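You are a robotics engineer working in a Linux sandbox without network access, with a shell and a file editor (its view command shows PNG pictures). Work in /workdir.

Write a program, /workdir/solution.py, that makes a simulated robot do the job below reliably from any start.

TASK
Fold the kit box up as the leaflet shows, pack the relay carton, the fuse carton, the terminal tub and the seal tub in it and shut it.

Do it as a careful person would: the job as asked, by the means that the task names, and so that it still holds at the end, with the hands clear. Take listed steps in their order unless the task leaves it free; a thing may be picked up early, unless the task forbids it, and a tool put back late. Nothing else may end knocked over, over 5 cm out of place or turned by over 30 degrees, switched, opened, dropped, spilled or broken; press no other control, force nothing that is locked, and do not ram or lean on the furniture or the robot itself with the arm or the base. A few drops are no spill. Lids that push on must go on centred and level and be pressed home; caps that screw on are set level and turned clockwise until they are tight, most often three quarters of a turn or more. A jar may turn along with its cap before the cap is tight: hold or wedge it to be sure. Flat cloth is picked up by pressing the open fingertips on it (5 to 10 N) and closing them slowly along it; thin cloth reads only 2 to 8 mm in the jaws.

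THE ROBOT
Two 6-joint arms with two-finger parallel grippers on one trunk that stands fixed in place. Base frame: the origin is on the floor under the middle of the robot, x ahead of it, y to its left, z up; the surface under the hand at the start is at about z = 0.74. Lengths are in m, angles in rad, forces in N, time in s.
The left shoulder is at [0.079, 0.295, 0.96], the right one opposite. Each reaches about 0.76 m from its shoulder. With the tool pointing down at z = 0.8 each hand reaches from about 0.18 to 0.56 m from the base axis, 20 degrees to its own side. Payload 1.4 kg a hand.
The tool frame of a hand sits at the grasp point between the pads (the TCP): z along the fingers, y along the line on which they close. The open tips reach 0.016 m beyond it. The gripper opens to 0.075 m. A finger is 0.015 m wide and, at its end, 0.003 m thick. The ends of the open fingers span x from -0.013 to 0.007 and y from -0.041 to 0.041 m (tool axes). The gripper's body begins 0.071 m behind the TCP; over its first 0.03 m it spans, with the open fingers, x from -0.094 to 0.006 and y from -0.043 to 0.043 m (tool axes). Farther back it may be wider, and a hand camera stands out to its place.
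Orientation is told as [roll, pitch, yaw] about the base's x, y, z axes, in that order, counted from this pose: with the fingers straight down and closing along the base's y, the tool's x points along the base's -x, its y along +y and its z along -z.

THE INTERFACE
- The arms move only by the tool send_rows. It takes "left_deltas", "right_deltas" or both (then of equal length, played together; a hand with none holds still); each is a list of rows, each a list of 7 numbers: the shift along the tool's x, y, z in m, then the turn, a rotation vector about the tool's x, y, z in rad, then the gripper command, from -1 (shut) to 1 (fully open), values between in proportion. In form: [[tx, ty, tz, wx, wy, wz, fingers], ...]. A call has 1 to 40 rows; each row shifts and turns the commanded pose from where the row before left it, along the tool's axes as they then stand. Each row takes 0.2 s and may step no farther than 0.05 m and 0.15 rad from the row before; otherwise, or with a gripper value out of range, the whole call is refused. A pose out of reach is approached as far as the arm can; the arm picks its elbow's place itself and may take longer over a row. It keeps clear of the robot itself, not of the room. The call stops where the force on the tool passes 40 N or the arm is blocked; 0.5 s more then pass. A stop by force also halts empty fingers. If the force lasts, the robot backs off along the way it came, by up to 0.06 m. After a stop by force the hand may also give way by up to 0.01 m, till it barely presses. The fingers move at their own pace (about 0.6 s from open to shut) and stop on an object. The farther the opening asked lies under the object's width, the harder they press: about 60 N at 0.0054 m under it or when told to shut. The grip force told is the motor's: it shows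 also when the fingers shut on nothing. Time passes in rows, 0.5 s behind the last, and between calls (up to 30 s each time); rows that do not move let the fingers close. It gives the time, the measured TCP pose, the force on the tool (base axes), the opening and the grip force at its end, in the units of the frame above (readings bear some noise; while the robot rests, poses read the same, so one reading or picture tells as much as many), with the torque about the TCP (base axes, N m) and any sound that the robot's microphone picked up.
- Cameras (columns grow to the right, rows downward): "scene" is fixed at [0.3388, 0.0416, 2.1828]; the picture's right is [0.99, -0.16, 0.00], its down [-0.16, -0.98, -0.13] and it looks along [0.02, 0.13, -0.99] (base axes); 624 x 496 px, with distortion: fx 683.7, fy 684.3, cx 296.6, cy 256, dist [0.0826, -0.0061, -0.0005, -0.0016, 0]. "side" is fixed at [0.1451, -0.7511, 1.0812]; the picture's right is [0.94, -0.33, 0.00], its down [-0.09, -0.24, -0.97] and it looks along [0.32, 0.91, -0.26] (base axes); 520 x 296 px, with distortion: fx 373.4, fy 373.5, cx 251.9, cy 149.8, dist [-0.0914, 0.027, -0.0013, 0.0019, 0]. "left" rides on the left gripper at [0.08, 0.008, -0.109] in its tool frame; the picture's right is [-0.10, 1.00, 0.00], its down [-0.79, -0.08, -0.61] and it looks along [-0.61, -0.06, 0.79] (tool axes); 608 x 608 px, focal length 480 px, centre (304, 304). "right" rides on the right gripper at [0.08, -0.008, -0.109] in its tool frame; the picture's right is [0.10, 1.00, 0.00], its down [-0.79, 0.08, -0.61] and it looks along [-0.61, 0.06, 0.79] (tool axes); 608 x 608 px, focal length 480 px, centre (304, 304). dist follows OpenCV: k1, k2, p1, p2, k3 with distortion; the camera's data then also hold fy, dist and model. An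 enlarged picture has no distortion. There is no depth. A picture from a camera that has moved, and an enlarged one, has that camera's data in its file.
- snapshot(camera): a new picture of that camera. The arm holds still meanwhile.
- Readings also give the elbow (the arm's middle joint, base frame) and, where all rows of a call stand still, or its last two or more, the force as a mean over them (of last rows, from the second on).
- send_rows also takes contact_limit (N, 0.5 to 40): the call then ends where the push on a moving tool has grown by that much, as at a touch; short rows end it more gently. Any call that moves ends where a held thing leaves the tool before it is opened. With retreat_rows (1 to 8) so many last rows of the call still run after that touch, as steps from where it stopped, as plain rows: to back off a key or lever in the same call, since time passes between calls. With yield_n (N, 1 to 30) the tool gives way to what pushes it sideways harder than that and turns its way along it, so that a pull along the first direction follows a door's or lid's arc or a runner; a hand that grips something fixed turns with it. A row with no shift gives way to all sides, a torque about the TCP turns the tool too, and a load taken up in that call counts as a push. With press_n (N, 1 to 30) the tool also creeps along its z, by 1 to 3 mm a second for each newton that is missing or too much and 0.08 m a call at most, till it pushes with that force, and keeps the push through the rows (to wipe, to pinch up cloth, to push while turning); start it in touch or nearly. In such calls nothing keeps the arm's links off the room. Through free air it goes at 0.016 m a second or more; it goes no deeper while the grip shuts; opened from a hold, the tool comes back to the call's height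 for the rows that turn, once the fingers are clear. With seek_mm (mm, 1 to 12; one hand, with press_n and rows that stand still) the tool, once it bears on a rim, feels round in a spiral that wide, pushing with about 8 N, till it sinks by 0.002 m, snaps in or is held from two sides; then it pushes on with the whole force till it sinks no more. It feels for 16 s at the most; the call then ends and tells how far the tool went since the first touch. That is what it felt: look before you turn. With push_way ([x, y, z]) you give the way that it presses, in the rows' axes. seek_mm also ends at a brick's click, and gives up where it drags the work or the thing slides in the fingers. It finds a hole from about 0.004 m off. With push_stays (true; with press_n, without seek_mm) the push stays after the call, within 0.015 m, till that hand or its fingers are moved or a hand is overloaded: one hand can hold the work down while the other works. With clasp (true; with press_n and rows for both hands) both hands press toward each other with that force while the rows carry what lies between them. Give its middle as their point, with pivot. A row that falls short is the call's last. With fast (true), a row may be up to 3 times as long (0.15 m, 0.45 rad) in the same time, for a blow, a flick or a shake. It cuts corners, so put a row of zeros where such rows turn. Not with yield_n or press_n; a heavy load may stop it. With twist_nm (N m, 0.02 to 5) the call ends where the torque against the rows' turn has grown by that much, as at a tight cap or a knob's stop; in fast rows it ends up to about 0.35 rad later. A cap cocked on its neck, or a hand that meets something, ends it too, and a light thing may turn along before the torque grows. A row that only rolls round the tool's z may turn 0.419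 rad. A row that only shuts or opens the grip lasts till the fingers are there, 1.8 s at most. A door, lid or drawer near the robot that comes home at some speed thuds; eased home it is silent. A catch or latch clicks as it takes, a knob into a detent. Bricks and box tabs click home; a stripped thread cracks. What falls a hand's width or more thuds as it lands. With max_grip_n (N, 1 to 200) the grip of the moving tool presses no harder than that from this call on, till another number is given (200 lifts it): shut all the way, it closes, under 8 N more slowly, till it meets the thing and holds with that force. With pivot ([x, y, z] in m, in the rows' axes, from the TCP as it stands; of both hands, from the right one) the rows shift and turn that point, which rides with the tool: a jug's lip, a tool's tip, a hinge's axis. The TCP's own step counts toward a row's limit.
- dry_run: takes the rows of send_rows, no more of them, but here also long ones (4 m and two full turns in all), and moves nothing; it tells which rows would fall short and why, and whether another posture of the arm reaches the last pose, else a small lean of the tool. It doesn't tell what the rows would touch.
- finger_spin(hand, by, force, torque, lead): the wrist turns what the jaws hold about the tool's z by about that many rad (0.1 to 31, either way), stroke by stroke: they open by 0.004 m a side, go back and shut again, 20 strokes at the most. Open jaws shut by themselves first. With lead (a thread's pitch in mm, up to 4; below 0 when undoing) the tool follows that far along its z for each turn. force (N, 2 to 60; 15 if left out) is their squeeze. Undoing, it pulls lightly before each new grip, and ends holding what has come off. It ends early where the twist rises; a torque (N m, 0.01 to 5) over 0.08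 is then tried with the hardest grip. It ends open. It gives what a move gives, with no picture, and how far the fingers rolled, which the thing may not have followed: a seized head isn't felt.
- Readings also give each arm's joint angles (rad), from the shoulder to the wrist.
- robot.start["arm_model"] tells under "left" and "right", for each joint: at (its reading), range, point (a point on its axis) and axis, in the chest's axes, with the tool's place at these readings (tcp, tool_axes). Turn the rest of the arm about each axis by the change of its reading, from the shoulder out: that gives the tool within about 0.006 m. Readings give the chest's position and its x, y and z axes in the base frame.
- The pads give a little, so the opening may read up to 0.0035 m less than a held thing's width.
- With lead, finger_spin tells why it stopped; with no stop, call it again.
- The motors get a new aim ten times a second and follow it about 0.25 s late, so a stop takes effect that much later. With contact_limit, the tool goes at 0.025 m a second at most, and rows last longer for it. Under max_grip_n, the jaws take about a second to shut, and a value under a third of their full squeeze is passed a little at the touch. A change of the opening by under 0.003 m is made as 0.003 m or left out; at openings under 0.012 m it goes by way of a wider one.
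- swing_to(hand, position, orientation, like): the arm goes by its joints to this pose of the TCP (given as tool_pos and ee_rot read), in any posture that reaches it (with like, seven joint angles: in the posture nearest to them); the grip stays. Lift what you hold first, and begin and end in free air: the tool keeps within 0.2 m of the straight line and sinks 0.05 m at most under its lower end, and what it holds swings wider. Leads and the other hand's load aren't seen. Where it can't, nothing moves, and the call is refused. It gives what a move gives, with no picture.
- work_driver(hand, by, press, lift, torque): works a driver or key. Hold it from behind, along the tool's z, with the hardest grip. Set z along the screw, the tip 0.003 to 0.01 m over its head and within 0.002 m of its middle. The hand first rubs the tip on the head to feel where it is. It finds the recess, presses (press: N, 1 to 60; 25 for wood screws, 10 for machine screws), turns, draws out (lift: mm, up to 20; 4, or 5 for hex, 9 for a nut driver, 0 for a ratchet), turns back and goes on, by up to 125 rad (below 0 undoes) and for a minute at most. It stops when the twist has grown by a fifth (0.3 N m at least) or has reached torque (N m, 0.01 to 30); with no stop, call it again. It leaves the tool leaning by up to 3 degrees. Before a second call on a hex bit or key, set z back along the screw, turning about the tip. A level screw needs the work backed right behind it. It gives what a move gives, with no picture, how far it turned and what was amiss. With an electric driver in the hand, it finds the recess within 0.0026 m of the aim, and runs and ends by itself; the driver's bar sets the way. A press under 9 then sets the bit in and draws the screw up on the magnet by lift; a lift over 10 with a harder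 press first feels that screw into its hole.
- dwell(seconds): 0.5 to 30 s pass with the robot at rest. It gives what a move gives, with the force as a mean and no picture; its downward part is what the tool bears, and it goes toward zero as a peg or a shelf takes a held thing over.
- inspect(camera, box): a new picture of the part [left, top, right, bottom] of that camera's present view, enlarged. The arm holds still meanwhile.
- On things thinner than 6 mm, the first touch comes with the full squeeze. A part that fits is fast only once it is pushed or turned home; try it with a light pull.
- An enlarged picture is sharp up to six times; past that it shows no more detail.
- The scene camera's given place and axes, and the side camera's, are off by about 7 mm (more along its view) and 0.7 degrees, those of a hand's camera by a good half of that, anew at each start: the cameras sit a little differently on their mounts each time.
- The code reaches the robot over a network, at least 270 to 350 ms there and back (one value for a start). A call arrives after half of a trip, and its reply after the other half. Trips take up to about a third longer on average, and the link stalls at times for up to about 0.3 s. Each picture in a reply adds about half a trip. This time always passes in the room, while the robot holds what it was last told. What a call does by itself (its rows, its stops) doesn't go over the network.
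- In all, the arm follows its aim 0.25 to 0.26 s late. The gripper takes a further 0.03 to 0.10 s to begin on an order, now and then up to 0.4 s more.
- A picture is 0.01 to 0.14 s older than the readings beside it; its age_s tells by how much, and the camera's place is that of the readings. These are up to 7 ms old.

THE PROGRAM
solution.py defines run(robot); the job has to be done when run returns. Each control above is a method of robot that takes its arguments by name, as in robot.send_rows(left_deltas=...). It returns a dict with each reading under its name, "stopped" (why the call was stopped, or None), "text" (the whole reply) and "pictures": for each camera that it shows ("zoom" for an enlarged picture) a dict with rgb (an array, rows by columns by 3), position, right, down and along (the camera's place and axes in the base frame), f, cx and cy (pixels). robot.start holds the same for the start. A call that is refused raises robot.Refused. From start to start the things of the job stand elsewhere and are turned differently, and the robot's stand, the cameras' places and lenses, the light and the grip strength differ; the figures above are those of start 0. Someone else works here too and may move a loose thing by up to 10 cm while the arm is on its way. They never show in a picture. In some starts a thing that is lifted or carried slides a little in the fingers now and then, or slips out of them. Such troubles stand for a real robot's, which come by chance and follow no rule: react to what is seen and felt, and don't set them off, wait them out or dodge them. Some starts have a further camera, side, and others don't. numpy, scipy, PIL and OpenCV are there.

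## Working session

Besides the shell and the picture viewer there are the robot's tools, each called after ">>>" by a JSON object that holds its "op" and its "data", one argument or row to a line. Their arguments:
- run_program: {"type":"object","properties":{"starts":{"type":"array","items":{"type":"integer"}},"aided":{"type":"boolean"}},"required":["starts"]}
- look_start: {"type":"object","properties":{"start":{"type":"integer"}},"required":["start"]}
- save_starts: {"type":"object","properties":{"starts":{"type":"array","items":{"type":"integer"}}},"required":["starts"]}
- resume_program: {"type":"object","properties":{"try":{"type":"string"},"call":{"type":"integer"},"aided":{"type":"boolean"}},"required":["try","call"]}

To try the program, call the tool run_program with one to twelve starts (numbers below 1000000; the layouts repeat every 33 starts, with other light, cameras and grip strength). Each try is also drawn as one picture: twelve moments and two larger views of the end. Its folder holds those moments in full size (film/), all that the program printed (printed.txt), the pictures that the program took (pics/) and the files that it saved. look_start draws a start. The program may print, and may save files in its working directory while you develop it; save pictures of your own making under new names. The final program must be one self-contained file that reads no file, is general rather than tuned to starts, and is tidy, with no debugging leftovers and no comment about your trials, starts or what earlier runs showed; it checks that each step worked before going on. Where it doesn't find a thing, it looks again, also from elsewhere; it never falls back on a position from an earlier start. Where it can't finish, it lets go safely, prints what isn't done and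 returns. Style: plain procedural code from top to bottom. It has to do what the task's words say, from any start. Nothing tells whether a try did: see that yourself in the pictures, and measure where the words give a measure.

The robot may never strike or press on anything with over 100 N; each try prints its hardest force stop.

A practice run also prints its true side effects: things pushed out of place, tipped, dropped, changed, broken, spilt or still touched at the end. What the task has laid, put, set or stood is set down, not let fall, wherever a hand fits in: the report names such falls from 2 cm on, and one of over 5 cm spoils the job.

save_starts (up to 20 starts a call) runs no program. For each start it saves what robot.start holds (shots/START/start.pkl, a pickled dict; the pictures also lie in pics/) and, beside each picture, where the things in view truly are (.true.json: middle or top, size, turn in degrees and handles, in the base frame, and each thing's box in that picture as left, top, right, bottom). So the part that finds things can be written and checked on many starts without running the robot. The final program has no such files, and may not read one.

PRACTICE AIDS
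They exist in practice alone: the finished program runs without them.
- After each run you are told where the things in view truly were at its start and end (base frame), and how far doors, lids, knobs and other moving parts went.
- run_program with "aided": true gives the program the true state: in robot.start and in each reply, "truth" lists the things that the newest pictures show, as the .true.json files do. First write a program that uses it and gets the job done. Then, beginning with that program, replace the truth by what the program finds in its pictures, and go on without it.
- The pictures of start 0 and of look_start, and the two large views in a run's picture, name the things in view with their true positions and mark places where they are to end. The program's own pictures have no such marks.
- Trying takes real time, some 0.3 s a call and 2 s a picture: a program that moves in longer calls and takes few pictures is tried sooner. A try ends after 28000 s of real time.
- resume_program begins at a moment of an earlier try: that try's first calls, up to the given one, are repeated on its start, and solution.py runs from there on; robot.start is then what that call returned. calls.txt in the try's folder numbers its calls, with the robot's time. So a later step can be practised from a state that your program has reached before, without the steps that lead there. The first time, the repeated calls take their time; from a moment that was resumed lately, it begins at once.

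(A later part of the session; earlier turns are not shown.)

```bash
cd /workdir; sed -n 165,300p dev/core.py; sed -n 384,400p dev/core.py; sed -n 428,648p dev/core.py
```

```text
def mirrored(outline):
    return [(-x, y) for x, y in outline[::-1]]


def both_halves(outline):
    return outline + mirrored(outline)


CARD = 0.003
SIDE = [(86.5, -63.2), (129.3, -63.2), (129.3, 63.2), (86.5, 63.2)]
FRONT_EAR = [(89.3, -63.2), (89.3, -118), (117.3, -118), (127.2, -98.4), (127.2, -63.2)]
BACK_EAR = [(89.3, 63.2), (127.2, 63.2), (127.2, 93.8), (117.3, 113.4), (89.3, 113.4)]
WING = [(82.2, 116), (88.5, 117.3), (95.5, 121.8), (103, 129.7), (110, 141), (116.6, 154.2), (116.6, 212.5), (82.2, 226)]
SLOT = [(29.2, -61.3), (29.2, -56.8), (65.6, -56.8), (65.6, -61.3)]
PANELS = {  # parent, a point of the crease, its axis, outline
    'base': ('base', (0, 0), (0, 0), both_halves([(86.5, -66.5), (86.5, 66.5)])),
    'rside': ('base', (86.5, 0), (0, -1), SIDE),
    'lside': ('base', (-86.5, 0), (0, 1), mirrored(SIDE)),
    'rfe': ('rside', (0, -63.2), (-1, 0), FRONT_EAR),
    'lfe': ('lside', (0, -63.2), (-1, 0), mirrored(FRONT_EAR)),
    'rbe': ('rside', (0, 63.2), (1, 0), BACK_EAR),
    'lbe': ('lside', (0, 63.2), (1, 0), mirrored(BACK_EAR)),
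    'front': ('base', (0, -66.5), (-1, 0), both_halves([(87.6, -109.5), (87.6, -71), (86.3, -66.5)])),
    'top': ('front', (0, -109.5), (-1, 0), both_halves([(83.4, -116.4), (83.4, -109.5)])),
    'inner': ('top', (0, -116.4), (-1, 0), both_halves([(29.9, -156.2), (31.8, -159.2), (62.8, -159.2),
                                                        (64.9, -156.2), (80.5, -156.2), (83.4, -116.4)])),
    'back': ('base', (0, 66.5), (1, 0), both_halves([(86.2, 66.5), (86.2, 109.8)])),
    'lid': ('back', (0, 109.8), (1, 0), both_halves([(82.2, 109.8), (82.2, 232.7)])),
    'rwing': ('lid', (82.2, 0), (0, -1), WING),
    'lwing': ('lid', (-82.2, 0), (0, 1), mirrored(WING)),
    'flap': ('lid', (0, 232.7), (1, 0), both_halves([(77, 232.7), (65.5, 267.3)])),
}
NAMES = list(PANELS)
PARENT = [NAMES.index(p[0]) for p in PANELS.values()]
CREASE_AT = np.array([(*p[1], 0) for p in PANELS.values()]) * MM
CREASE_AXIS = np.array([(*p[2], 0) for p in PANELS.values()], float)
OUTLINES = [np.array(p[3]) * MM for p in PANELS.values()]
SLOTS = [np.array(SLOT) * MM, np.array(mirrored(SLOT)) * MM]
CARRIED_BY = np.zeros((len(NAMES), len(NAMES)))
for _i in range(1, len(NAMES)):
    CARRIED_BY[_i] = CARRIED_BY[PARENT[_i]]
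    CARRIED_BY[_i, _i] = 1


def panel_frames(B, angles):
    """For each panel, the map from the flat blank to the room."""
    F = [B]
    for i in range(1, len(NAMES)):
        R = rotmat(CREASE_AXIS[i] * angles[i - 1])
        F.append(F[PARENT[i]] @ frame(R, CREASE_AT[i] - R @ CREASE_AT[i]))
    return np.array(F)


def rim_points(step):
    panel, point, normal = [], [], []
    for i, outline in list(enumerate(OUTLINES)) + [(0, slot) for slot in SLOTS]:
        for a, b in zip(outline, np.roll(outline, -1, 0)):
            n = max(1, int(np.linalg.norm(b - a) / step))
            along = unit(b - a)
            for s in (np.arange(n) + 0.5) / n:
                panel.append(i)
                point.append([*(a + s * (b - a)), 0])
                normal.append([along[1], -along[0], 0])
    return np.array(panel), np.array(point), np.array(normal)


RIM_PANEL, RIM_POINT, RIM_NORMAL = rim_points(0.002)


def rim_in_room(F):
    return np.einsum('nij,nj->ni', F[RIM_PANEL, :3, :3], RIM_POINT) + F[RIM_PANEL, :3, 3]


def within(outline, xy):
    a, b = outline[None], np.roll(outline, -1, 0)[None]
    x, y = xy[:, :1], xy[:, 1:2]
    crossing = a[..., 0] + (b[..., 0] - a[..., 0]) * (y - a[..., 1]) / (b[..., 1] - a[..., 1] + 1e-15)
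    return (((a[..., 1] > y) != (b[..., 1] > y)) & (x < crossing)).sum(1) % 2 == 1


def first_hit(F, eye, X):
    """Share of the way from the eye to each point at which card is met (inf: none)."""
    best = np.full(len(X), np.inf)
    for i, outline in enumerate(OUTLINES):
        o, d = apply(inv(F[i]), eye), (X - eye) @ F[i, :3, :3]
        low, high = outline.min(0), outline.max(0)
        for z in (-CARD / 2, 0, CARD / 2):
            s = (z - o[2]) / (d[:, 2] + 1e-12)
            xy = o[:2] + s[:, None] * d[:, :2]
            k = np.nonzero((s > 0) & (s < best) & (xy > low).all(1) & (xy < high).all(1))[0]
            k = k[within(outline, xy[k])]
            if i == 0:
                k = k[~(within(SLOTS[0], xy[k]) | within(SLOTS[1], xy[k]))]
            best[k] = s[k]
    return best


# ---------------------------------------------------------------- what is estimated
# One Gaussian holds the box's pose, its fold angles, the scene camera's error and the arms' errors.

BOX, FOLDS, SCENE = slice(0, 6), slice(6, 20), slice(20, 26)
ARM = {'left': slice(26, 59), 'right': slice(59, 92)}
MOUNT, OFFSET, SAG, SLACK, LENS, WANDER = (slice(0, 6), slice(6, 12), slice(12, 15), slice(15, 21), slice(21, 27),
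                                           slice(27, 33))
WANDER_SIGMA = 0.002


def start_estimate():
    mean, sigma = np.zeros(33), np.zeros(33)
    sigma[MOUNT] = [0.02, 0.02, 0.01, 0.01, 0.01, 0.005]
    sigma[OFFSET] = [0.02, 0.02, 0.02, 0.07, 0.04, 0.06]
    mean[SAG], sigma[SAG] = [0, 0.004, 0.008], [0.002, 0.003, 0.006]
    mean[SLACK], sigma[SLACK] = [0.003, 0.001, 0.001, 0.001, 0.002, 0.0015], 0.0012
    sigma[LENS] = [0.003] * 3 + [0.006] * 3
    sigma[WANDER] = WANDER_SIGMA
    S.x = np.r_[0.4, 0, TABLE + CARD / 2, np.zeros(23), mean, mean]
    S.P = np.diag(np.r_[1, 1, 1e-4, 1e-3, 1e-3, 1, [0.003] * 14, [0.006] * 3 + [0.01] * 3, sigma, sigma] ** 2)


def box_pose(x=None):
    x = S.x if x is None else x
    return frame(rotmat([x[3], x[4], 0]) @ rz(x[5]), x[:3])


def fold(name):
    return S.x[5 + NAMES.index(name)] / DEG


def expect(name, degrees, doubt):
    """Forget what is known of a fold, and expect it about here."""
    i = 5 + NAMES.index(name)
    S.P[i, :] = S.P[:, i] = 0
    S.x[i], S.P[i, i] = degrees * DEG, (doubt * DEG) ** 2



def hues(camera, picture):
    """Smoothed picture, its log red/green and blue/green with the colour cast taken out, and its brightness."""
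    image = cv2.GaussianBlur(picture['rgb'].astype(np.float32), (0, 0), 0.8)
    red, blue = (np.log((image[..., k] + 4) / (image[..., 1] + 4)) for k in (0, 2))
    if camera in S.cast:
        bench = (abs(red - S.cast[camera][0] + 0.27) < 0.14) & (abs(blue - S.cast[camera][1] + 0.18) < 0.2)
    else:  # the bench is green in warm and in cold light alike
        bench = abs(red + blue + 0.46) < 0.18
    bench &= image[..., 1] > 40
    if bench.mean() > 0.08:
        bench &= image[..., 1] > 0.5 * np.percentile(image[..., 1][bench], 90)
        S.cast[camera] = np.median(red[bench]) + 0.25, np.median(blue[bench]) + 0.18, np.median(image[..., 1][bench])
    cast = S.cast.get(camera, (0, 0, 100))
    return image, red - cast[0], blue - cast[1], image[..., 1] / cast[2]



def sample(image, points):
    return map_coordinates(image, [points[..., 1], points[..., 0]], order=1, mode='nearest')


def card_mask(red, blue, light):
    return (red > 0.06) & (red < 0.5) & (blue < -0.15) & (blue > -0.75) & (light > 0.25)


def bench_mask(red, blue, light):
    return (abs(red + 0.25) < 0.14) & (abs(blue + 0.18) < 0.16) & (light > 0.5)


def on_box(picture, C, mask):
    """Those patches of a mask that the box overlaps, as it is estimated."""
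    _, labels = cv2.connectedComponents(mask.astype(np.uint8))
    X = rim_in_room(panel_frames(box_pose(), S.x[FOLDS]))
    u = project(picture, C, X[(X - C[:3, 3]) @ C[:3, 2] > 0.02]).round().astype(int)
    u = u[((u >= 0) & (u < mask.shape[::-1])).all(1)]
    return mask & np.isin(labels, labels[u[:, 1], u[:, 0]])


def card_edges(camera, picture, C):
    """Points, to a fraction of a pixel, where card meets bench, and the normals that point off the card."""
    image, red, blue, light = hues(camera, picture)
    card = on_box(picture, C, card_mask(red, blue, light))
    warm = (cv2.GaussianBlur(red, (0, 0), 0.7) > 0).astype(np.uint8)
    ys, xs = np.nonzero(warm - cv2.erode(warm, np.array([[0, 1, 0], [1, 1, 1], [0, 1, 0]], np.uint8)))
    smooth = cv2.GaussianBlur(np.clip(red, -0.25, 0.25), (0, 0), 1.3)
    n = -unit(np.stack([cv2.Sobel(smooth, -1, 1, 0)[ys, xs], cv2.Sobel(smooth, -1, 0, 1)[ys, xs]], 1))
    u = np.stack([xs, ys], 1) + 0.5 * n
    dull = (red < -0.08) & (np.hypot(red + 0.25, blue + 0.18) < 0.3)
    keep = ((sample(card * 1.0, u - 3 * n) > 0.5) & (sample(dull * 1.0, u + 3 * n) > 0.5) & (sample(dull * 1.0, u + 6 * n) > 0.5)
            & ~hands_mask(camera, picture, C)[ys, xs] & (u > 4).all(1) & (u < np.array(red.shape[::-1]) - 5).all(1))
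    u, n = u[keep][::2], n[keep][::2]
    steps = np.arange(-3, 3.1, 0.5)
    profile = sample(image[..., 0] - image[..., 1] * np.exp(S.cast.get(camera, (0,))[0] - 0.25),
                     u[:, None] + steps[None, :, None] * n[:, None])
    share = ((profile - profile[:, -1:]) / np.maximum(profile[:, :1] - profile[:, -1:], 1)).clip(0, 1)
    return u + (0.5 * share.sum(1) - 3.25)[:, None] * n, n


def outline_in_view(picture, C, F):
    """The box's silhouette: points in the room, their panels, their pixels and their normals in the picture."""
    eye, R, X = C[:3, 3], F[RIM_PANEL, :3, :3], rim_in_room(F)
    N, Z = np.einsum('nij,nj->ni', R, RIM_NORMAL), R[:, :, 2]
    view = eye - X
    X = X - Z * (CARD / 2 * np.sign((view * Z).sum(1) * (view * N).sum(1)))[:, None]
    along = np.cross(Z, N)
    out = unit(np.cross(along, view))
    out *= np.sign((out * N).sum(1))[:, None]
    u = project(picture, C, X)
    size = np.array(picture['rgb'].shape[1::-1])
    k = np.nonzero((u > -80).all(1) & (u < size + 80).all(1) & (-view @ C[:3, 2] > 0.03))[0]
    k = k[np.isinf(first_hit(F, eye, X[k] + 0.0005 * out[k]))]
    n = unit(project(picture, C, X[k] + MM * along[k]) - u[k])[:, ::-1] * [1, -1]
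    n *= np.sign(((project(picture, C, X[k] + MM * out[k]) - u[k]) * n).sum(1))[:, None]
    return X[k], RIM_PANEL[k], u[k], n


def edge_rows(picture, C, F, X, panel, n, J_camera):
    """How far each edge point moves along its normal with each estimated figure."""
    g = np.stack([((project(picture, C, X + 1e-5 * e) - project(picture, C, X)) * n).sum(1) / 1e-5 for e in np.eye(3)], 1)
    H = -np.c_[g, np.cross(X - C[:3, 3], g)] @ J_camera
    H[:, BOX] = np.c_[g, np.cross(X - F[0, :3, 3], g)]
    for i in range(1, len(NAMES)):
        arm = X - apply(F[i], CREASE_AT[i])
        H[:, 5 + i] = CARRIED_BY[panel, i] * (np.cross(arm, g) @ (F[i, :3, :3] @ CREASE_AXIS[i]))
    return H


def match_view(camera, picture, edges, x, reaches):
    """Pull the estimate onto the edges of one picture. Gives it, its covariance and the share of edges explained."""
    points, normals = edges
    prior = np.linalg.inv(S.P + 1e-14 * np.eye(len(x)))
    J_camera = camera_jacobian(camera, picture, x)
    info, good = prior, np.zeros(len(points))
    for reach in reaches:
        C, F = camera_pose(camera, picture, x), panel_frames(box_pose(x), x[FOLDS])
        X, panel, u, n = outline_in_view(picture, C, F)
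        if len(X) < 5 or len(points) < 5:
            return x, S.P, 0.0
        pixel = picture['f'] * MM / ((X - C[:3, 3]) @ C[:3, 2])
        bend = 2 * max(reach, 3) * np.median(pixel)
        far, k = cKDTree(np.c_[u, bend * n]).query(np.c_[points, bend * normals])
        miss = ((points - u[k]) * n[k]).sum(1)
        scale = np.maximum(reach * pixel[k], 1.0)
        near = far < 2.5 * scale + 1.5 * pixel[k] + 0.2 * bend
        H = edge_rows(picture, C, F, X, panel, n, J_camera)[k]
        noise = (0.4 ** 2 + (0.25 * pixel[k]) ** 2 + (0.15 * scale) ** 2) * (4 + 4 * pixel[k])
        step = np.zeros(len(x))
        for _ in range(3):
            good = near / (1 + ((miss - H @ step) / scale) ** 2) ** 2
            info = prior + (H.T * (good / noise)) @ H
            step = np.linalg.solve(info, (H.T * (good / noise)) @ miss + prior @ (S.x - x))
        x = x + step
    P = np.linalg.inv(info)
    return x, (P + P.T) / 2, good.mean()


def absorb(camera, picture, wary=1):
    """Update the estimate from a picture's edges; the less sure it is, the farther and the more often they are sought."""
    C, F = camera_pose(camera, picture, S.x), panel_frames(box_pose(), S.x[FOLDS])
    edges = card_edges(camera, picture, C)
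    X, panel, _, n = outline_in_view(picture, C, F)
    if len(X) < 20 or len(edges[0]) < 40:
        return False
    H = edge_rows(picture, C, F, X, panel, n, camera_jacobian(camera, picture, S.x))
    doubts = np.sqrt(((H @ S.P) * H).sum(1)) * ((X - C[:3, 3]) @ C[:3, 2]) / picture['f'] / MM
    reach = np.clip(2.5 * np.percentile(doubts, 70), 5, 20) * wary
    reaches = list(np.geomspace(reach, 1.0, int(3.5 * np.log(reach)))) + [0.8, 0.8]
    best = match_view(camera, picture, edges, S.x, reaches)
    for _ in range(int(reach / 3)):
        if best[2] < 0.72:
            guess = S.rng.multivariate_normal(S.x, S.P, check_valid='ignore')
            best = max(best, match_view(camera, picture, edges, guess, reaches), key=lambda match: match[2])
    S.last_fit = best[2], len(edges[0]), reach  #dev
    if best[2] > 0.4:
        S.x, S.P = best[:2]
    return best[2] > 0.4


def take(camera):
    reply = S.robot.snapshot(camera=camera)
    note(reply)
    return reply['pictures'][camera]


def take_close(centre, radius):
    """An enlarged picture from the scene camera of the place about a point."""
    whole = S.scene
    C = camera_pose('scene', whole, S.x)
    u = project(whole, C, np.asarray(centre, float))
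    half = radius * whole['f'] / np.linalg.norm(centre - C[:3, 3])
    size = np.array(whole['rgb'].shape[1::-1])
    half = np.minimum(half * size / size.min(), size / 2)
    u = np.clip(u, half, size - half)
    reply = S.robot.inspect(camera='scene', box=[int(v) for v in np.r_[u - half, u + half]])
    note(reply)
    return reply['pictures']['zoom']


CELL = 0.003
PLAN = np.stack([*np.meshgrid(np.arange(-80, 360) * CELL, np.arange(-220, 220) * CELL), np.full((440, 440), TABLE)], -1)


def plan_view(camera, picture, image):
    """An image that goes with a picture, laid out on the bench's plan: rows run along y and columns along x."""
    u = project(picture, camera_pose(camera, picture, S.x), PLAN).clip(-9, 9999).astype(np.float32)
    return cv2.remap(image.astype(np.float32), u, None, cv2.INTER_LINEAR)


def free_spots(camera, picture):
    """Points of the bench about which the picture shows it bare."""
    bench = (plan_view(camera, picture, bench_mask(*hues(camera, picture)[1:])) > 0.5).astype(np.uint8)
    room = cv2.distanceTransform(cv2.medianBlur(bench, 3), cv2.DIST_L2, 5) * CELL
    return PLAN[::6, ::6][room[::6, ::6] > 0.036]


def survey(picture):
    """Find the bench's front edge and the foot of the leaflet's stand."""
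    _, red, blue, light = hues('scene', picture)
    X = PLAN

    def plan(mask):
        return (plan_view('scene', picture, mask) > 0.5).astype(np.uint8)
    share = plan(bench_mask(red, blue, light) & (light > 0.65))[20:-20].mean(0)
    rise = np.convolve(np.minimum(share, 0.6 * share.max()), [1] * 13 + [-1] * 13, 'same') * (abs(X[0, :, 0] - 0.23) < 0.22)
    S.edge = X[0, rise.argmax(), 0] - CELL / 2
    pale = plan((abs(red - 0.05) < 0.14) & (blue > -0.25) & (light > 1.0)) * ((X[..., 0] > 0.38) & (abs(X[..., 1]) < 0.45))
    pale = cv2.morphologyEx(cv2.morphologyEx(pale, cv2.MORPH_CLOSE, np.ones((3, 3))), cv2.MORPH_OPEN, np.ones((3, 3)))
    count, labels, stats, _ = cv2.connectedComponentsWithStats(pale)
    if count > 1 and stats[1:, cv2.CC_STAT_AREA].max() > 700:
        board = X[labels == 1 + stats[1:, cv2.CC_STAT_AREA].argmax()]
        turns = np.arange(-40, 41) * DEG
        depths = [board @ rz(turn)[:, 0] for turn in turns]
        R = rz(turns[np.argmax([(depth < depth.min() + 0.012).sum() for depth in depths])])
        behind, along = (board @ R)[:, :2].T
        near, far = (along[behind < behind.min() + depth].min() for depth in (0.025, 0.05))
        S.stand = frame(R, R @ [behind.min(), min(2 * near - far, near + 0.015) - CELL, TABLE])


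def stand_gaps(points):
    """How far points are from the leaflet's stand, whose board leans back from its foot."""
    behind, along, up = apply(inv(S.stand), points).T
    return np.hypot(np.maximum(-along, 0), np.maximum(0.45 * up - 0.89 * behind, 0))


def evidence(camera, picture):
    """Lines of sight past the box: the eye, their ends, whether they show card or bench, and the area (mm2) of each."""
    C = camera_pose(camera, picture, S.x)
    _, red, blue, light = hues(camera, picture)
    pixel = picture['f'] * MM / np.linalg.norm(S.x[:3] - C[:3, 3])
    stride, free = int(3 * pixel) + 1, ~hands_mask(camera, picture, C)
    card, bench = (cv2.erode((mask & free).astype(np.uint8), np.ones((int(5 * pixel) | 1,) * 2))[::stride, ::stride] > 0
                   for mask in (on_box(picture, C, card_mask(red - 0.06, blue + 0.1, light)), bench_mask(red, blue, light)))
    v, u = np.nonzero(card | bench)
    rays = np.c_[(np.c_[u, v] * stride + 0.5 - [picture['cx'], picture['cy']]) / picture['f'], np.ones(len(u))] @ C[:3, :3].T
    ends = C[:3, 3] + rays * (TABLE - C[2, 3]) / np.minimum(rays[:, 2:], -0.01)
    near = (np.linalg.norm(ends - S.x[:3], axis=1) < 0.45) & (stand_gaps(ends) > 0.01) & (ends[:, 0] > S.edge - 0.1)
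    return C[:3, 3], ends[near], card[v, u][near], (stride / pixel) ** 2


def contradiction(x, eye, ends, card, area):
    """The area (mm2) that shows card where an estimate has bench, or bench where it has card."""
    F, aside = panel_frames(box_pose(x), x[FOLDS]), rz(x[5]) @ [0.0012, 0.0012, 0]
    one, other = (np.isfinite(first_hit(F, eye, ends + d)) != card for d in (aside, -aside))
    return area * (one & other).sum()


def guess_folds(names, sights):
    """Try each of these folds at all angles, and expect it where the picture contradicts it least."""
    for name in names * min(len(names), 2):
        costs = {}
        for degrees in (fold(name), *range(0, 121, 8)):
            x = S.x.copy()
            x[5 + NAMES.index(name)] = degrees * DEG
            costs[degrees] = contradiction(x, *sights) + 2 * abs(degrees - fold(name))
        expect(name, min(costs, key=costs.get), 6)
```

```bash
cd /workdir; cp solution.py dev/sol_103.txt; cp -r dev /tmp/dev_103; md5sum solution.py
```

```text
429a5004e33e7c1284cbbf8e6922dae3  solution.py
```

>>> {"op": "run_program", "data": {
  "starts": [400,401,402,403,404,405,406,407,408,409,410,411]
}}

```text
start 400: the program ran to its end; ended at 1357 s after 577 calls; force stops 0; side effects: none; picture: runs/103_start400/film.png
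truly, at the start (base frame, m): kit box middle [0.365, -0.086, 0.741], turned -95.0 degrees; relay carton middle [0.383, 0.11, 0.755], turned 104.0 degrees; kit box inside top [0.367, -0.086, 0.743], turned -95.0 degrees; fuse carton middle [0.391, 0.245, 0.75], turned 31.0 degrees; terminal tub middle [0.304, -0.295, 0.753], turned 93.0 degrees; seal tub middle [0.492, -0.377, 0.751], turned -161.0 degrees; kit box right side middle [0.355, -0.193, 0.741], turned to 0.0 degrees (shut 90.0, open 0.0); kit box right front ear middle [0.265, -0.185, 0.741], turned to -0.0 degrees (shut 90.0, open 0.0); kit box right back ear middle [0.442, -0.201, 0.741], turned to 0.0 degrees (shut 90.0, open 0.0); kit box left front ear middle [0.286, 0.03, 0.741], turned to -0.0 degrees (shut 90.0, open 0.0); kit box front wall middle [0.277, -0.077, 0.741], turned to -0.0 degrees (shut 90.0, open 0.0); kit box wall top middle [0.253, -0.075, 0.741], turned to -0.0 degrees (shut 90.0, open 0.0); kit box back wall middle [0.453, -0.094, 0.741], turned to -0.0 degrees (shut 90.0, open 0.0); kit box inner wall middle [0.228, -0.073, 0.741], turned to -0.0 degrees (shut 90.0, open 0.0); kit box left side middle [0.375, 0.022, 0.741], turned to 0.0 degrees (shut 90.0, open 0.0); kit box right lid wing middle [0.529, -0.2, 0.741], turned to 0.0 degrees (shut 90.0, open 0.0)
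truly, at the end (base frame, m): kit box middle [0.387, 0.002, 0.741], turned -91.0 degrees; relay carton middle [0.41, 0.04, 0.758], turned 89.0 degrees; kit box inside top [0.388, 0.002, 0.743], turned -91.0 degrees; terminal tub middle [0.406, -0.044, 0.756], turned -11.0 degrees; seal tub middle [0.364, -0.018, 0.754], turned 113.0 degrees; kit box right front ear middle [0.322, -0.056, 0.763], turned to 89.5 degrees (shut 90.0, open 0.0); kit box left front ear middle [0.325, 0.063, 0.763], turned to 89.5 degrees (shut 90.0, open 0.0); kit box right side middle [0.385, -0.085, 0.763], turned to 89.1 degrees (shut 90.0, open 0.0); kit box left side middle [0.389, 0.089, 0.763], turned to 89.1 degrees (shut 90.0, open 0.0); kit box right lid wing middle [0.389, -0.079, 0.768], turned to 94.5 degrees (shut 90.0, open 0.0); kit box left lid wing middle [0.393, 0.082, 0.769], turned to 97.6 degrees (shut 90.0, open 0.0); kit box wall top middle [0.323, 0.003, 0.785], turned to 79.7 degrees (shut 90.0, open 0.0); kit box front wall middle [0.32, 0.003, 0.763], turned to 89.4 degrees (shut 90.0, open 0.0); kit box inner wall middle [0.327, 0.003, 0.765], turned to 99.2 degrees (shut 90.0, open 0.0); kit box lid flap middle [0.332, 0.003, 0.767], turned to 86.5 degrees (shut 90.0, open 0.0); kit box right back ear middle [0.449, -0.062, 0.763], turned to 89.5 degrees (shut 90.0, open 0.0)
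truly, parts that move: kit box right side turns from 90 (shut) to 0 (open) degrees: 0 at the start, 0 to 143.6 on the way, 89.1 at the end; kit box right front ear turns from 90 (shut) to 0 (open) degrees: -0 at the start, -21.3 to 141.1 on the way, 89.5 at the end; kit box right back ear turns from 90 (shut) to 0 (open) degrees: 0 at the start, -21.3 to 155.8 on the way, 89.5 at the end; kit box left front ear turns from 90 (shut) to 0 (open) degrees: -0 at the start, -25.5 to 143.5 on the way, 89.5 at the end; kit box front wall turns from 90 (shut) to 0 (open) degrees: -0 at the start, -0.1 to 91.7 on the way, 89.4 at the end; kit box wall top turns from 90 (shut) to 0 (open) degrees: -0 at the start, -0 to 97.8 on the way, 79.7 at the end; kit box back wall turns from 90 (shut) to 0 (open) degrees: -0 at the start, -0.5 to 90.6 on the way, 87.1 at the end; kit box inner wall turns from 90 (shut) to 0 (open) degrees: -0 at the start, -0 to 110.7 on the way, 99.2 at the end
The box is folded, packed and shut.

start 401: the program ran to its end; ended at 1230 s after 542 calls; force stops 0; side effects: none; picture: runs/103_start401/film.png
truly, at the start (base frame, m): kit box middle [0.506, -0.106, 0.741], turned -107.0 degrees; relay carton middle [0.564, 0.178, 0.755], turned -108.0 degrees; kit box inside top [0.507, -0.106, 0.743], turned -107.0 degrees; fuse carton middle [0.348, 0.057, 0.75], turned 69.0 degrees; terminal tub middle [0.306, -0.27, 0.753], turned 163.0 degrees; seal tub middle [0.373, -0.349, 0.751], turned -80.0 degrees; kit box inner wall middle [0.374, -0.066, 0.741], turned to 0.0 degrees (shut 90.0, open 0.0); kit box right front ear middle [0.388, -0.183, 0.741], turned to -0.0 degrees (shut 90.0, open 0.0); kit box wall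 top middle [0.397, -0.073, 0.741], turned to -0.0 degrees (shut 90.0, open 0.0); kit box left front ear middle [0.451, 0.024, 0.741], turned to -0.0 degrees (shut 90.0, open 0.0); kit box front wall middle [0.421, -0.08, 0.741], turned to -0.0 degrees (shut 90.0, open 0.0); kit box right side middle [0.474, -0.209, 0.741], turned to 0.0 degrees (shut 90.0, open 0.0); kit box right back ear middle [0.558, -0.235, 0.741], turned to 0.0 degrees (shut 90.0, open 0.0); kit box left side middle [0.537, -0.002, 0.741], turned to 0.0 degrees (shut 90.0, open 0.0); kit box back wall middle [0.59, -0.131, 0.741], turned to -0.0 degrees (shut 90.0, open 0.0); kit box right lid wing middle [0.644, -0.25, 0.741], turned to 0.0 degrees (shut 90.0, open 0.0)
truly, at the end (base frame, m): kit box middle [0.379, -0.003, 0.741], turned -92.0 degrees; relay carton middle [0.404, 0.034, 0.758], turned -92.0 degrees; kit box inside top [0.381, -0.003, 0.743], turned -92.0 degrees; fuse carton middle [0.357, 0.035, 0.753], turned 87.0 degrees; terminal tub middle [0.398, -0.049, 0.756], turned 83.0 degrees; seal tub middle [0.354, -0.021, 0.754], turned 101.0 degrees; kit box left front ear middle [0.318, 0.059, 0.763], turned to 89.5 degrees (shut 90.0, open 0.0); kit box right front ear middle [0.313, -0.06, 0.763], turned to 89.5 degrees (shut 90.0, open 0.0); kit box left side middle [0.382, 0.084, 0.763], turned to 89.0 degrees (shut 90.0, open 0.0); kit box right side middle [0.376, -0.09, 0.763], turned to 89.0 degrees (shut 90.0, open 0.0); kit box left lid wing middle [0.386, 0.077, 0.769], turned to 98.0 degrees (shut 90.0, open 0.0); kit box right lid wing middle [0.38, -0.083, 0.769], turned to 96.4 degrees (shut 90.0, open 0.0); kit box wall top middle [0.316, 0.0, 0.785],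 turned to 80.0 degrees (shut 90.0, open 0.0); kit box front wall middle [0.312, 0.0, 0.763], turned to 89.4 degrees (shut 90.0, open 0.0); kit box lid flap middle [0.324, -0.001, 0.769], turned to 87.0 degrees (shut 90.0, open 0.0); kit box inner wall middle [0.319, -0.001, 0.765], turned to 98.9 degrees (shut 90.0, open 0.0)
truly, parts that move: kit box inner wall turns from 90 (shut) to 0 (open) degrees: 0 at the start, 0 to 109.1 on the way, 98.9 at the end; kit box right front ear turns from 90 (shut) to 0 (open) degrees: -0 at the start, -24.9 to 142.3 on the way, 89.5 at the end; kit box wall top turns from 90 (shut) to 0 (open) degrees: -0 at the start, -0 to 98.1 on the way, 80 at the end; kit box left front ear turns from 90 (shut) to 0 (open) degrees: -0 at the start, -22.3 to 143.6 on the way, 89.5 at the end; kit box front wall turns from 90 (shut) to 0 (open) degrees: -0 at the start, -0 to 91.1 on the way, 89.4 at the end; kit box right side turns from 90 (shut) to 0 (open) degrees: 0 at the start, -0.1 to 144.9 on the way, 89 at the end; kit box right back ear turns from 90 (shut) to 0 (open) degrees: 0 at the start, -24.9 to 156.3 on the way, 89.5 at the end; kit box left side turns from 90 (shut) to 0 (open) degrees: 0 at the start, -0.1 to 143.9 on the way, 89 at the end
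The box is folded, packed and shut.

start 402: the program ran to its end; ended at 1251 s after 542 calls; force stops 0; side effects: none; picture: runs/103_start402/film.png
truly, at the start (base frame, m): kit box middle [0.479, -0.029, 0.741], turned 4.0 degrees; relay carton middle [0.337, 0.228, 0.755], turned 158.0 degrees; kit box inside top [0.479, -0.027, 0.743], turned 4.0 degrees; fuse carton middle [0.478, 0.318, 0.75], turned 13.0 degrees; terminal tub middle [0.305, -0.255, 0.753], turned -67.0 degrees; seal tub middle [0.629, -0.216, 0.751], turned -70.0 degrees; kit box left front ear middle [0.377, -0.126, 0.741], turned to -0.0 degrees (shut 90.0, open 0.0); kit box left side middle [0.371, -0.036, 0.741], turned to 0.0 degrees (shut 90.0, open 0.0); kit box left lid wing middle [0.37, 0.138, 0.741], turned to 0.0 degrees (shut 90.0, open 0.0); kit box left back ear middle [0.366, 0.051, 0.741], turned to 0.0 degrees (shut 90.0, open 0.0); kit box front wall middle [0.485, -0.117, 0.741], turned to -0.0 degrees (shut 90.0, open 0.0); kit box wall top middle [0.486, -0.142, 0.741], turned to -0.0 degrees (shut 90.0, open 0.0); kit box inner wall middle [0.488, -0.166, 0.741], turned to 0.0 degrees (shut 90.0, open 0.0); kit box lid middle [0.468, 0.142, 0.741], turned to -0.0 degrees (shut 90.0, open 0.0); kit box back wall middle [0.473, 0.059, 0.741], turned to -0.0 degrees (shut 90.0, open 0.0); kit box lid flap middle [0.463, 0.22, 0.741], turned to 0.0 degrees (shut 90.0, open 0.0)
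truly, at the end (base frame, m): kit box middle [0.375, -0.001, 0.741], turned -91.0 degrees; relay carton middle [0.4, 0.035, 0.758], turned 89.0 degrees; kit box inside top [0.377, -0.001, 0.743], turned -91.0 degrees; fuse carton middle [0.354, 0.036, 0.753], turned -91.0 degrees; terminal tub middle [0.393, -0.046, 0.756], turned -149.0 degrees; seal tub middle [0.349, -0.021, 0.754], turned 113.0 degrees; kit box right front ear middle [0.311, -0.059, 0.763], turned to 89.5 degrees (shut 90.0, open 0.0); kit box left front ear middle [0.313, 0.06, 0.763], turned to 89.5 degrees (shut 90.0, open 0.0); kit box right side middle [0.374, -0.088, 0.763], turned to 89.0 degrees (shut 90.0, open 0.0); kit box right lid wing middle [0.378, -0.081, 0.769], turned to 98.5 degrees (shut 90.0, open 0.0); kit box left side middle [0.377, 0.086, 0.763], turned to 89.0 degrees (shut 90.0, open 0.0); kit box left lid wing middle [0.381, 0.08, 0.769], turned to 92.6 degrees (shut 90.0, open 0.0); kit box wall top middle [0.312, 0.0, 0.785], turned to 79.4 degrees (shut 90.0, open 0.0); kit box front wall middle [0.309, 0.0, 0.763], turned to 89.4 degrees (shut 90.0, open 0.0); kit box lid flap middle [0.32, 0.0, 0.768], turned to 86.9 degrees (shut 90.0, open 0.0); kit box inner wall middle [0.316, 0.0, 0.765], turned to 99.5 degrees (shut 90.0, open 0.0)
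truly, parts that move: kit box left front ear turns from 90 (shut) to 0 (open) degrees: -0 at the start, -12.8 to 138.7 on the way, 89.5 at the end; kit box left side turns from 90 (shut) to 0 (open) degrees: 0 at the start, 0 to 140.5 on the way, 89 at the end; kit box left lid wing turns from 90 (shut) to 0 (open) degrees: 0 at the start, 0 to 162 on the way, 92.6 at the end; kit box left back ear turns from 90 (shut) to 0 (open) degrees: 0 at the start, -12.7 to 155.4 on the way, 89.5 at the end; kit box front wall turns from 90 (shut) to 0 (open) degrees: -0 at the start, -0.1 to 93.3 on the way, 89.4 at the end; kit box wall top turns from 90 (shut) to 0 (open) degrees: -0 at the start, -0 to 98.5 on the way, 79.4 at the end; kit box inner wall turns from 90 (shut) to 0 (open) degrees: 0 at the start, 0 to 109.1 on the way, 99.5 at the end; kit box lid turns from 90 (shut) to 0 (open) degrees: -0 at the start, -0 to 92.5 on the way, 92.5 at the end
The box is folded, packed and shut.

start 403: the program ran to its end; ended at 1401 s after 596 calls; force stops 0; side effects: none; picture: runs/103_start403/film.png
truly, at the start (base frame, m): kit box middle [0.51, 0.035, 0.741], turned 63.0 degrees; relay carton middle [0.405, 0.398, 0.755], turned 57.0 degrees; kit box inside top [0.509, 0.035, 0.743], turned 63.0 degrees; fuse carton middle [0.512, 0.31, 0.75], turned -100.0 degrees; terminal tub middle [0.542, -0.211, 0.753], turned -151.0 degrees; seal tub middle [0.362, -0.172, 0.751], turned 71.0 degrees; kit box right lid wing middle [0.399, 0.201, 0.741], turned to 0.0 degrees (shut 90.0, open 0.0); kit box lid flap middle [0.287, 0.147, 0.741], turned to 0.0 degrees (shut 90.0, open 0.0); kit box lid middle [0.357, 0.112, 0.741], turned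 to -0.0 degrees (shut 90.0, open 0.0); kit box right back ear middle [0.481, 0.17, 0.741], turned to 0.0 degrees (shut 90.0, open 0.0); kit box back wall middle [0.431, 0.075, 0.741], turned to -0.0 degrees (shut 90.0, open 0.0); kit box left lid wing middle [0.311, 0.026, 0.741], turned to 0.0 degrees (shut 90.0, open 0.0); kit box right side middle [0.559, 0.131, 0.741], turned to 0.0 degrees (shut 90.0, open 0.0); kit box left back ear middle [0.383, -0.022, 0.741], turned to 0.0 degrees (shut 90.0, open 0.0); kit box left side middle [0.461, -0.062, 0.741], turned to 0.0 degrees (shut 90.0, open 0.0); leaflet middle [0.677, 0.38, 0.873], turned -92.0 degrees
truly, at the end (base frame, m): kit box middle [0.382, 0.01, 0.741], turned -90.0 degrees; relay carton middle [0.403, 0.049, 0.758], turned -90.0 degrees; kit box inside top [0.383, 0.01, 0.743], turned -90.0 degrees; fuse carton middle [0.356, 0.048, 0.753], turned 90.0 degrees; terminal tub middle [0.403, -0.036, 0.756], turned 76.0 degrees; seal tub middle [0.358, -0.012, 0.754], turned -70.0 degrees; kit box left front ear middle [0.318, 0.07, 0.763], turned to 89.6 degrees (shut 90.0, open 0.0); kit box left side middle [0.381, 0.097, 0.763], turned to 89.4 degrees (shut 90.0, open 0.0); kit box left lid wing middle [0.386, 0.091, 0.767], turned to 94.1 degrees (shut 90.0, open 0.0); kit box right front ear middle [0.318, -0.05, 0.763], turned to 89.6 degrees (shut 90.0, open 0.0); kit box right side middle [0.382, -0.076, 0.763], turned to 89.4 degrees (shut 90.0, open 0.0); kit box right lid wing middle [0.387, -0.07, 0.767], turned to 95.9 degrees (shut 90.0, open 0.0); kit box wall top middle [0.318, 0.01, 0.785], turned to 76.3 degrees (shut 90.0, open 0.0); kit box front wall middle [0.315, 0.01,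 0.763], turned to 89.5 degrees (shut 90.0, open 0.0); kit box inner wall middle [0.322, 0.01, 0.765], turned to 102.5 degrees (shut 90.0, open 0.0); kit box lid flap middle [0.326, 0.01, 0.764], turned to 85.3 degrees (shut 90.0, open 0.0)
truly, parts that move: kit box right lid wing turns from 90 (shut) to 0 (open) degrees: 0 at the start, 0 to 165.9 on the way, 95.9 at the end; kit box lid flap turns from 90 (shut) to 0 (open) degrees: 0 at the start, -1.4 to 117.7 on the way, 85.3 at the end; kit box lid turns from 90 (shut) to 0 (open) degrees: -0 at the start, -0 to 94.3 on the way, 94.3 at the end; kit box right back ear turns from 90 (shut) to 0 (open) degrees: 0 at the start, -21.9 to 154.7 on the way, 89.6 at the end; kit box back wall turns from 90 (shut) to 0 (open) degrees: -0 at the start, -0.4 to 90.6 on the way, 87.2 at the end; kit box left lid wing turns from 90 (shut) to 0 (open) degrees: 0 at the start, 0 to 163.3 on the way, 94.1 at the end; kit box right side turns from 90 (shut) to 0 (open) degrees: 0 at the start, -0.1 to 143.8 on the way, 89.4 at the end; kit box left back ear turns from 90 (shut) to 0 (open) degrees: 0 at the start, -16 to 157.3 on the way, 89.7 at the end
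The box is folded, packed and shut.

start 404: the program ran to its end; ended at 1242 s after 534 calls; force stops 0; side effects: none; picture: runs/103_start404/film.png
truly, at the start (base frame, m): kit box middle [0.429, -0.05, 0.741], turned -77.0 degrees; relay carton middle [0.413, 0.197, 0.755], turned 99.0 degrees; kit box inside top [0.43, -0.049, 0.743], turned -77.0 degrees; fuse carton middle [0.369, 0.124, 0.75], turned -120.0 degrees; terminal tub middle [0.423, -0.262, 0.753], turned 120.0 degrees; seal tub middle [0.575, -0.207, 0.751], turned 97.0 degrees; kit box left front ear middle [0.316, 0.035, 0.741], turned to -0.0 degrees (shut 90.0, open 0.0); kit box left side middle [0.404, 0.056, 0.741], turned to 0.0 degrees (shut 90.0, open 0.0); kit box right front ear middle [0.365, -0.175, 0.741], turned to -0.0 degrees (shut 90.0, open 0.0); kit box front wall middle [0.343, -0.069, 0.741], turned to -0.0 degrees (shut 90.0, open 0.0); kit box wall top middle [0.318, -0.075, 0.741], turned to -0.0 degrees (shut 90.0, open 0.0); kit box left back ear middle [0.49, 0.075, 0.741], turned to 0.0 degrees (shut 90.0, open 0.0); kit box inner wall middle [0.294, -0.081, 0.741], turned to -0.0 degrees (shut 90.0, open 0.0); kit box right side middle [0.453, -0.155, 0.741], turned to 0.0 degrees (shut 90.0, open 0.0); kit box back wall middle [0.515, -0.03, 0.741], turned to -0.0 degrees (shut 90.0, open 0.0); kit box right back ear middle [0.538, -0.135, 0.741], turned to 0.0 degrees (shut 90.0, open 0.0)
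truly, at the end (base frame, m): kit box middle [0.373, -0.001, 0.741], turned -88.0 degrees; relay carton middle [0.391, 0.038, 0.758], turned 92.0 degrees; kit box inside top [0.375, -0.001, 0.743], turned -88.0 degrees; fuse carton middle [0.347, 0.035, 0.753], turned -88.0 degrees; terminal tub middle [0.392, -0.046, 0.756], turned 23.0 degrees; seal tub middle [0.347, -0.023, 0.754], turned -86.0 degrees; kit box left front ear middle [0.308, 0.057, 0.763], turned to 89.5 degrees (shut 90.0, open 0.0); kit box right front ear middle [0.311, -0.063, 0.763], turned to 89.5 degrees (shut 90.0, open 0.0); kit box left side middle [0.371, 0.085, 0.763], turned to 89.0 degrees (shut 90.0, open 0.0); kit box left lid wing middle [0.375, 0.079, 0.769], turned to 97.6 degrees (shut 90.0, open 0.0); kit box right side middle [0.375, -0.088, 0.763], turned to 89.0 degrees (shut 90.0, open 0.0); kit box right lid wing middle [0.379, -0.082, 0.769], turned to 95.9 degrees (shut 90.0, open 0.0); kit box wall top middle [0.309, -0.003, 0.785], turned to 76.5 degrees (shut 90.0, open 0.0); kit box front wall middle [0.306, -0.003, 0.763], turned to 89.5 degrees (shut 90.0, open 0.0); kit box lid flap middle [0.318, -0.003, 0.768], turned to 87.0 degrees (shut 90.0, open 0.0); kit box inner wall middle [0.313, -0.003, 0.765], turned to 102.3 degrees (shut 90.0, open 0.0)
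truly, parts that move: kit box left front ear turns from 90 (shut) to 0 (open) degrees: -0 at the start, -13 to 146.2 on the way, 89.5 at the end; kit box left side turns from 90 (shut) to 0 (open) degrees: 0 at the start, 0 to 140.5 on the way, 89 at the end; kit box right front ear turns from 90 (shut) to 0 (open) degrees: -0 at the start, -19.7 to 140.1 on the way, 89.5 at the end; kit box front wall turns from 90 (shut) to 0 (open) degrees: -0 at the start, -0 to 92.7 on the way, 89.5 at the end; kit box wall top turns from 90 (shut) to 0 (open) degrees: -0 at the start, -0 to 79.9 on the way, 76.5 at the end; kit box left back ear turns from 90 (shut) to 0 (open) degrees: 0 at the start, -12.9 to 158.7 on the way, 91 at the end; kit box inner wall turns from 90 (shut) to 0 (open) degrees: -0 at the start, -0 to 117.8 on the way, 102.3 at the end; kit box right side turns from 90 (shut) to 0 (open) degrees: 0 at the start, 0 to 143 on the way, 89 at the end
The box is folded, packed and shut.

start 405: the program ran to its end; ended at 1345 s after 586 calls; force stops 0; side effects: none; picture: runs/103_start405/film.png
truly, at the start (base frame, m): kit box middle [0.389, -0.026, 0.741], turned 170.0 degrees; relay carton middle [0.49, 0.198, 0.755], turned -10.0 degrees; kit box inside top [0.388, -0.028, 0.743], turned 170.0 degrees; fuse carton middle [0.403, 0.29, 0.75], turned 152.0 degrees; terminal tub middle [0.491, -0.348, 0.753], turned -97.0 degrees; seal tub middle [0.296, -0.348, 0.751], turned 108.0 degrees; kit box right front ear middle [0.299, 0.082, 0.741], turned to -0.0 degrees (shut 90.0, open 0.0); kit box lid middle [0.358, -0.195, 0.741], turned to -0.0 degrees (shut 90.0, open 0.0); kit box lid flap middle [0.344, -0.272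, 0.741], turned to 0.0 degrees (shut 90.0, open 0.0); kit box right side middle [0.282, -0.007, 0.741], turned to 0.0 degrees (shut 90.0, open 0.0); kit box right lid wing middle [0.261, -0.18, 0.741], turned to 0.0 degrees (shut 90.0, open 0.0); kit box back wall middle [0.373, -0.113, 0.741], turned to -0.0 degrees (shut 90.0, open 0.0); kit box left lid wing middle [0.454, -0.215, 0.741], turned to 0.0 degrees (shut 90.0, open 0.0); kit box front wall middle [0.404, 0.06, 0.741], turned to -0.0 degrees (shut 90.0, open 0.0); kit box wall top middle [0.409, 0.085, 0.741], turned to -0.0 degrees (shut 90.0, open 0.0); kit box right back ear middle [0.267, -0.093, 0.741], turned to 0.0 degrees (shut 90.0, open 0.0)
truly, at the end (base frame, m): kit box middle [0.377, 0.005, 0.741], turned -90.0 degrees; relay carton middle [0.399, 0.045, 0.758], turned -90.0 degrees; kit box inside top [0.378, 0.005, 0.743], turned -90.0 degrees; fuse carton middle [0.352, 0.045, 0.753], turned 89.0 degrees; terminal tub middle [0.395, -0.039, 0.756], turned 178.0 degrees; seal tub middle [0.352, -0.012, 0.754], turned 15.0 degrees; kit box left front ear middle [0.314, 0.065, 0.763], turned to 89.5 degrees (shut 90.0, open 0.0); kit box right front ear middle [0.313, -0.054, 0.763], turned to 89.5 degrees (shut 90.0, open 0.0); kit box left side middle [0.377, 0.092, 0.763], turned to 89.1 degrees (shut 90.0, open 0.0); kit box right side middle [0.376, -0.082, 0.763], turned to 89.1 degrees (shut 90.0, open 0.0); kit box left lid wing middle [0.382, 0.086, 0.768], turned to 94.9 degrees (shut 90.0, open 0.0); kit box right lid wing middle [0.381, -0.076, 0.768], turned to 92.4 degrees (shut 90.0, open 0.0); kit box wall top middle [0.313, 0.005, 0.785], turned to 79.4 degrees (shut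 90.0, open 0.0); kit box front wall middle [0.31, 0.005, 0.763], turned to 89.4 degrees (shut 90.0, open 0.0); kit box inner wall middle [0.317, 0.005, 0.765], turned to 99.5 degrees (shut 90.0, open 0.0); kit box lid flap middle [0.322, 0.005, 0.767], turned to 86.4 degrees (shut 90.0, open 0.0)
truly, parts that move: kit box right front ear turns from 90 (shut) to 0 (open) degrees: -0 at the start, -23.4 to 146.9 on the way, 89.5 at the end; kit box lid turns from 90 (shut) to 0 (open) degrees: -0 at the start, -0 to 93.1 on the way, 93.1 at the end; kit box lid flap turns from 90 (shut) to 0 (open) degrees: 0 at the start, -1.4 to 117.2 on the way, 86.4 at the end; kit box right side turns from 90 (shut) to 0 (open) degrees: 0 at the start, 0 to 144.3 on the way, 89.1 at the end; kit box right lid wing turns from 90 (shut) to 0 (open) degrees: 0 at the start, 0 to 162.2 on the way, 92.4 at the end; kit box back wall turns from 90 (shut) to 0 (open) degrees: -0 at the start, -0.4 to 90.6 on the way, 87.1 at the end; kit box left lid wing turns from 90 (shut) to 0 (open) degrees: 0 at the start, 0 to 160.8 on the way, 94.9 at the end; kit box front wall turns from 90 (shut) to 0 (open) degrees: -0 at the start, -0 to 91.3 on the way, 89.4 at the end
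The box is folded, packed and shut.

start 406: the program ran to its end; ended at 1194 s after 518 calls; force stops 0; side effects: none; picture: runs/103_start406/film.png
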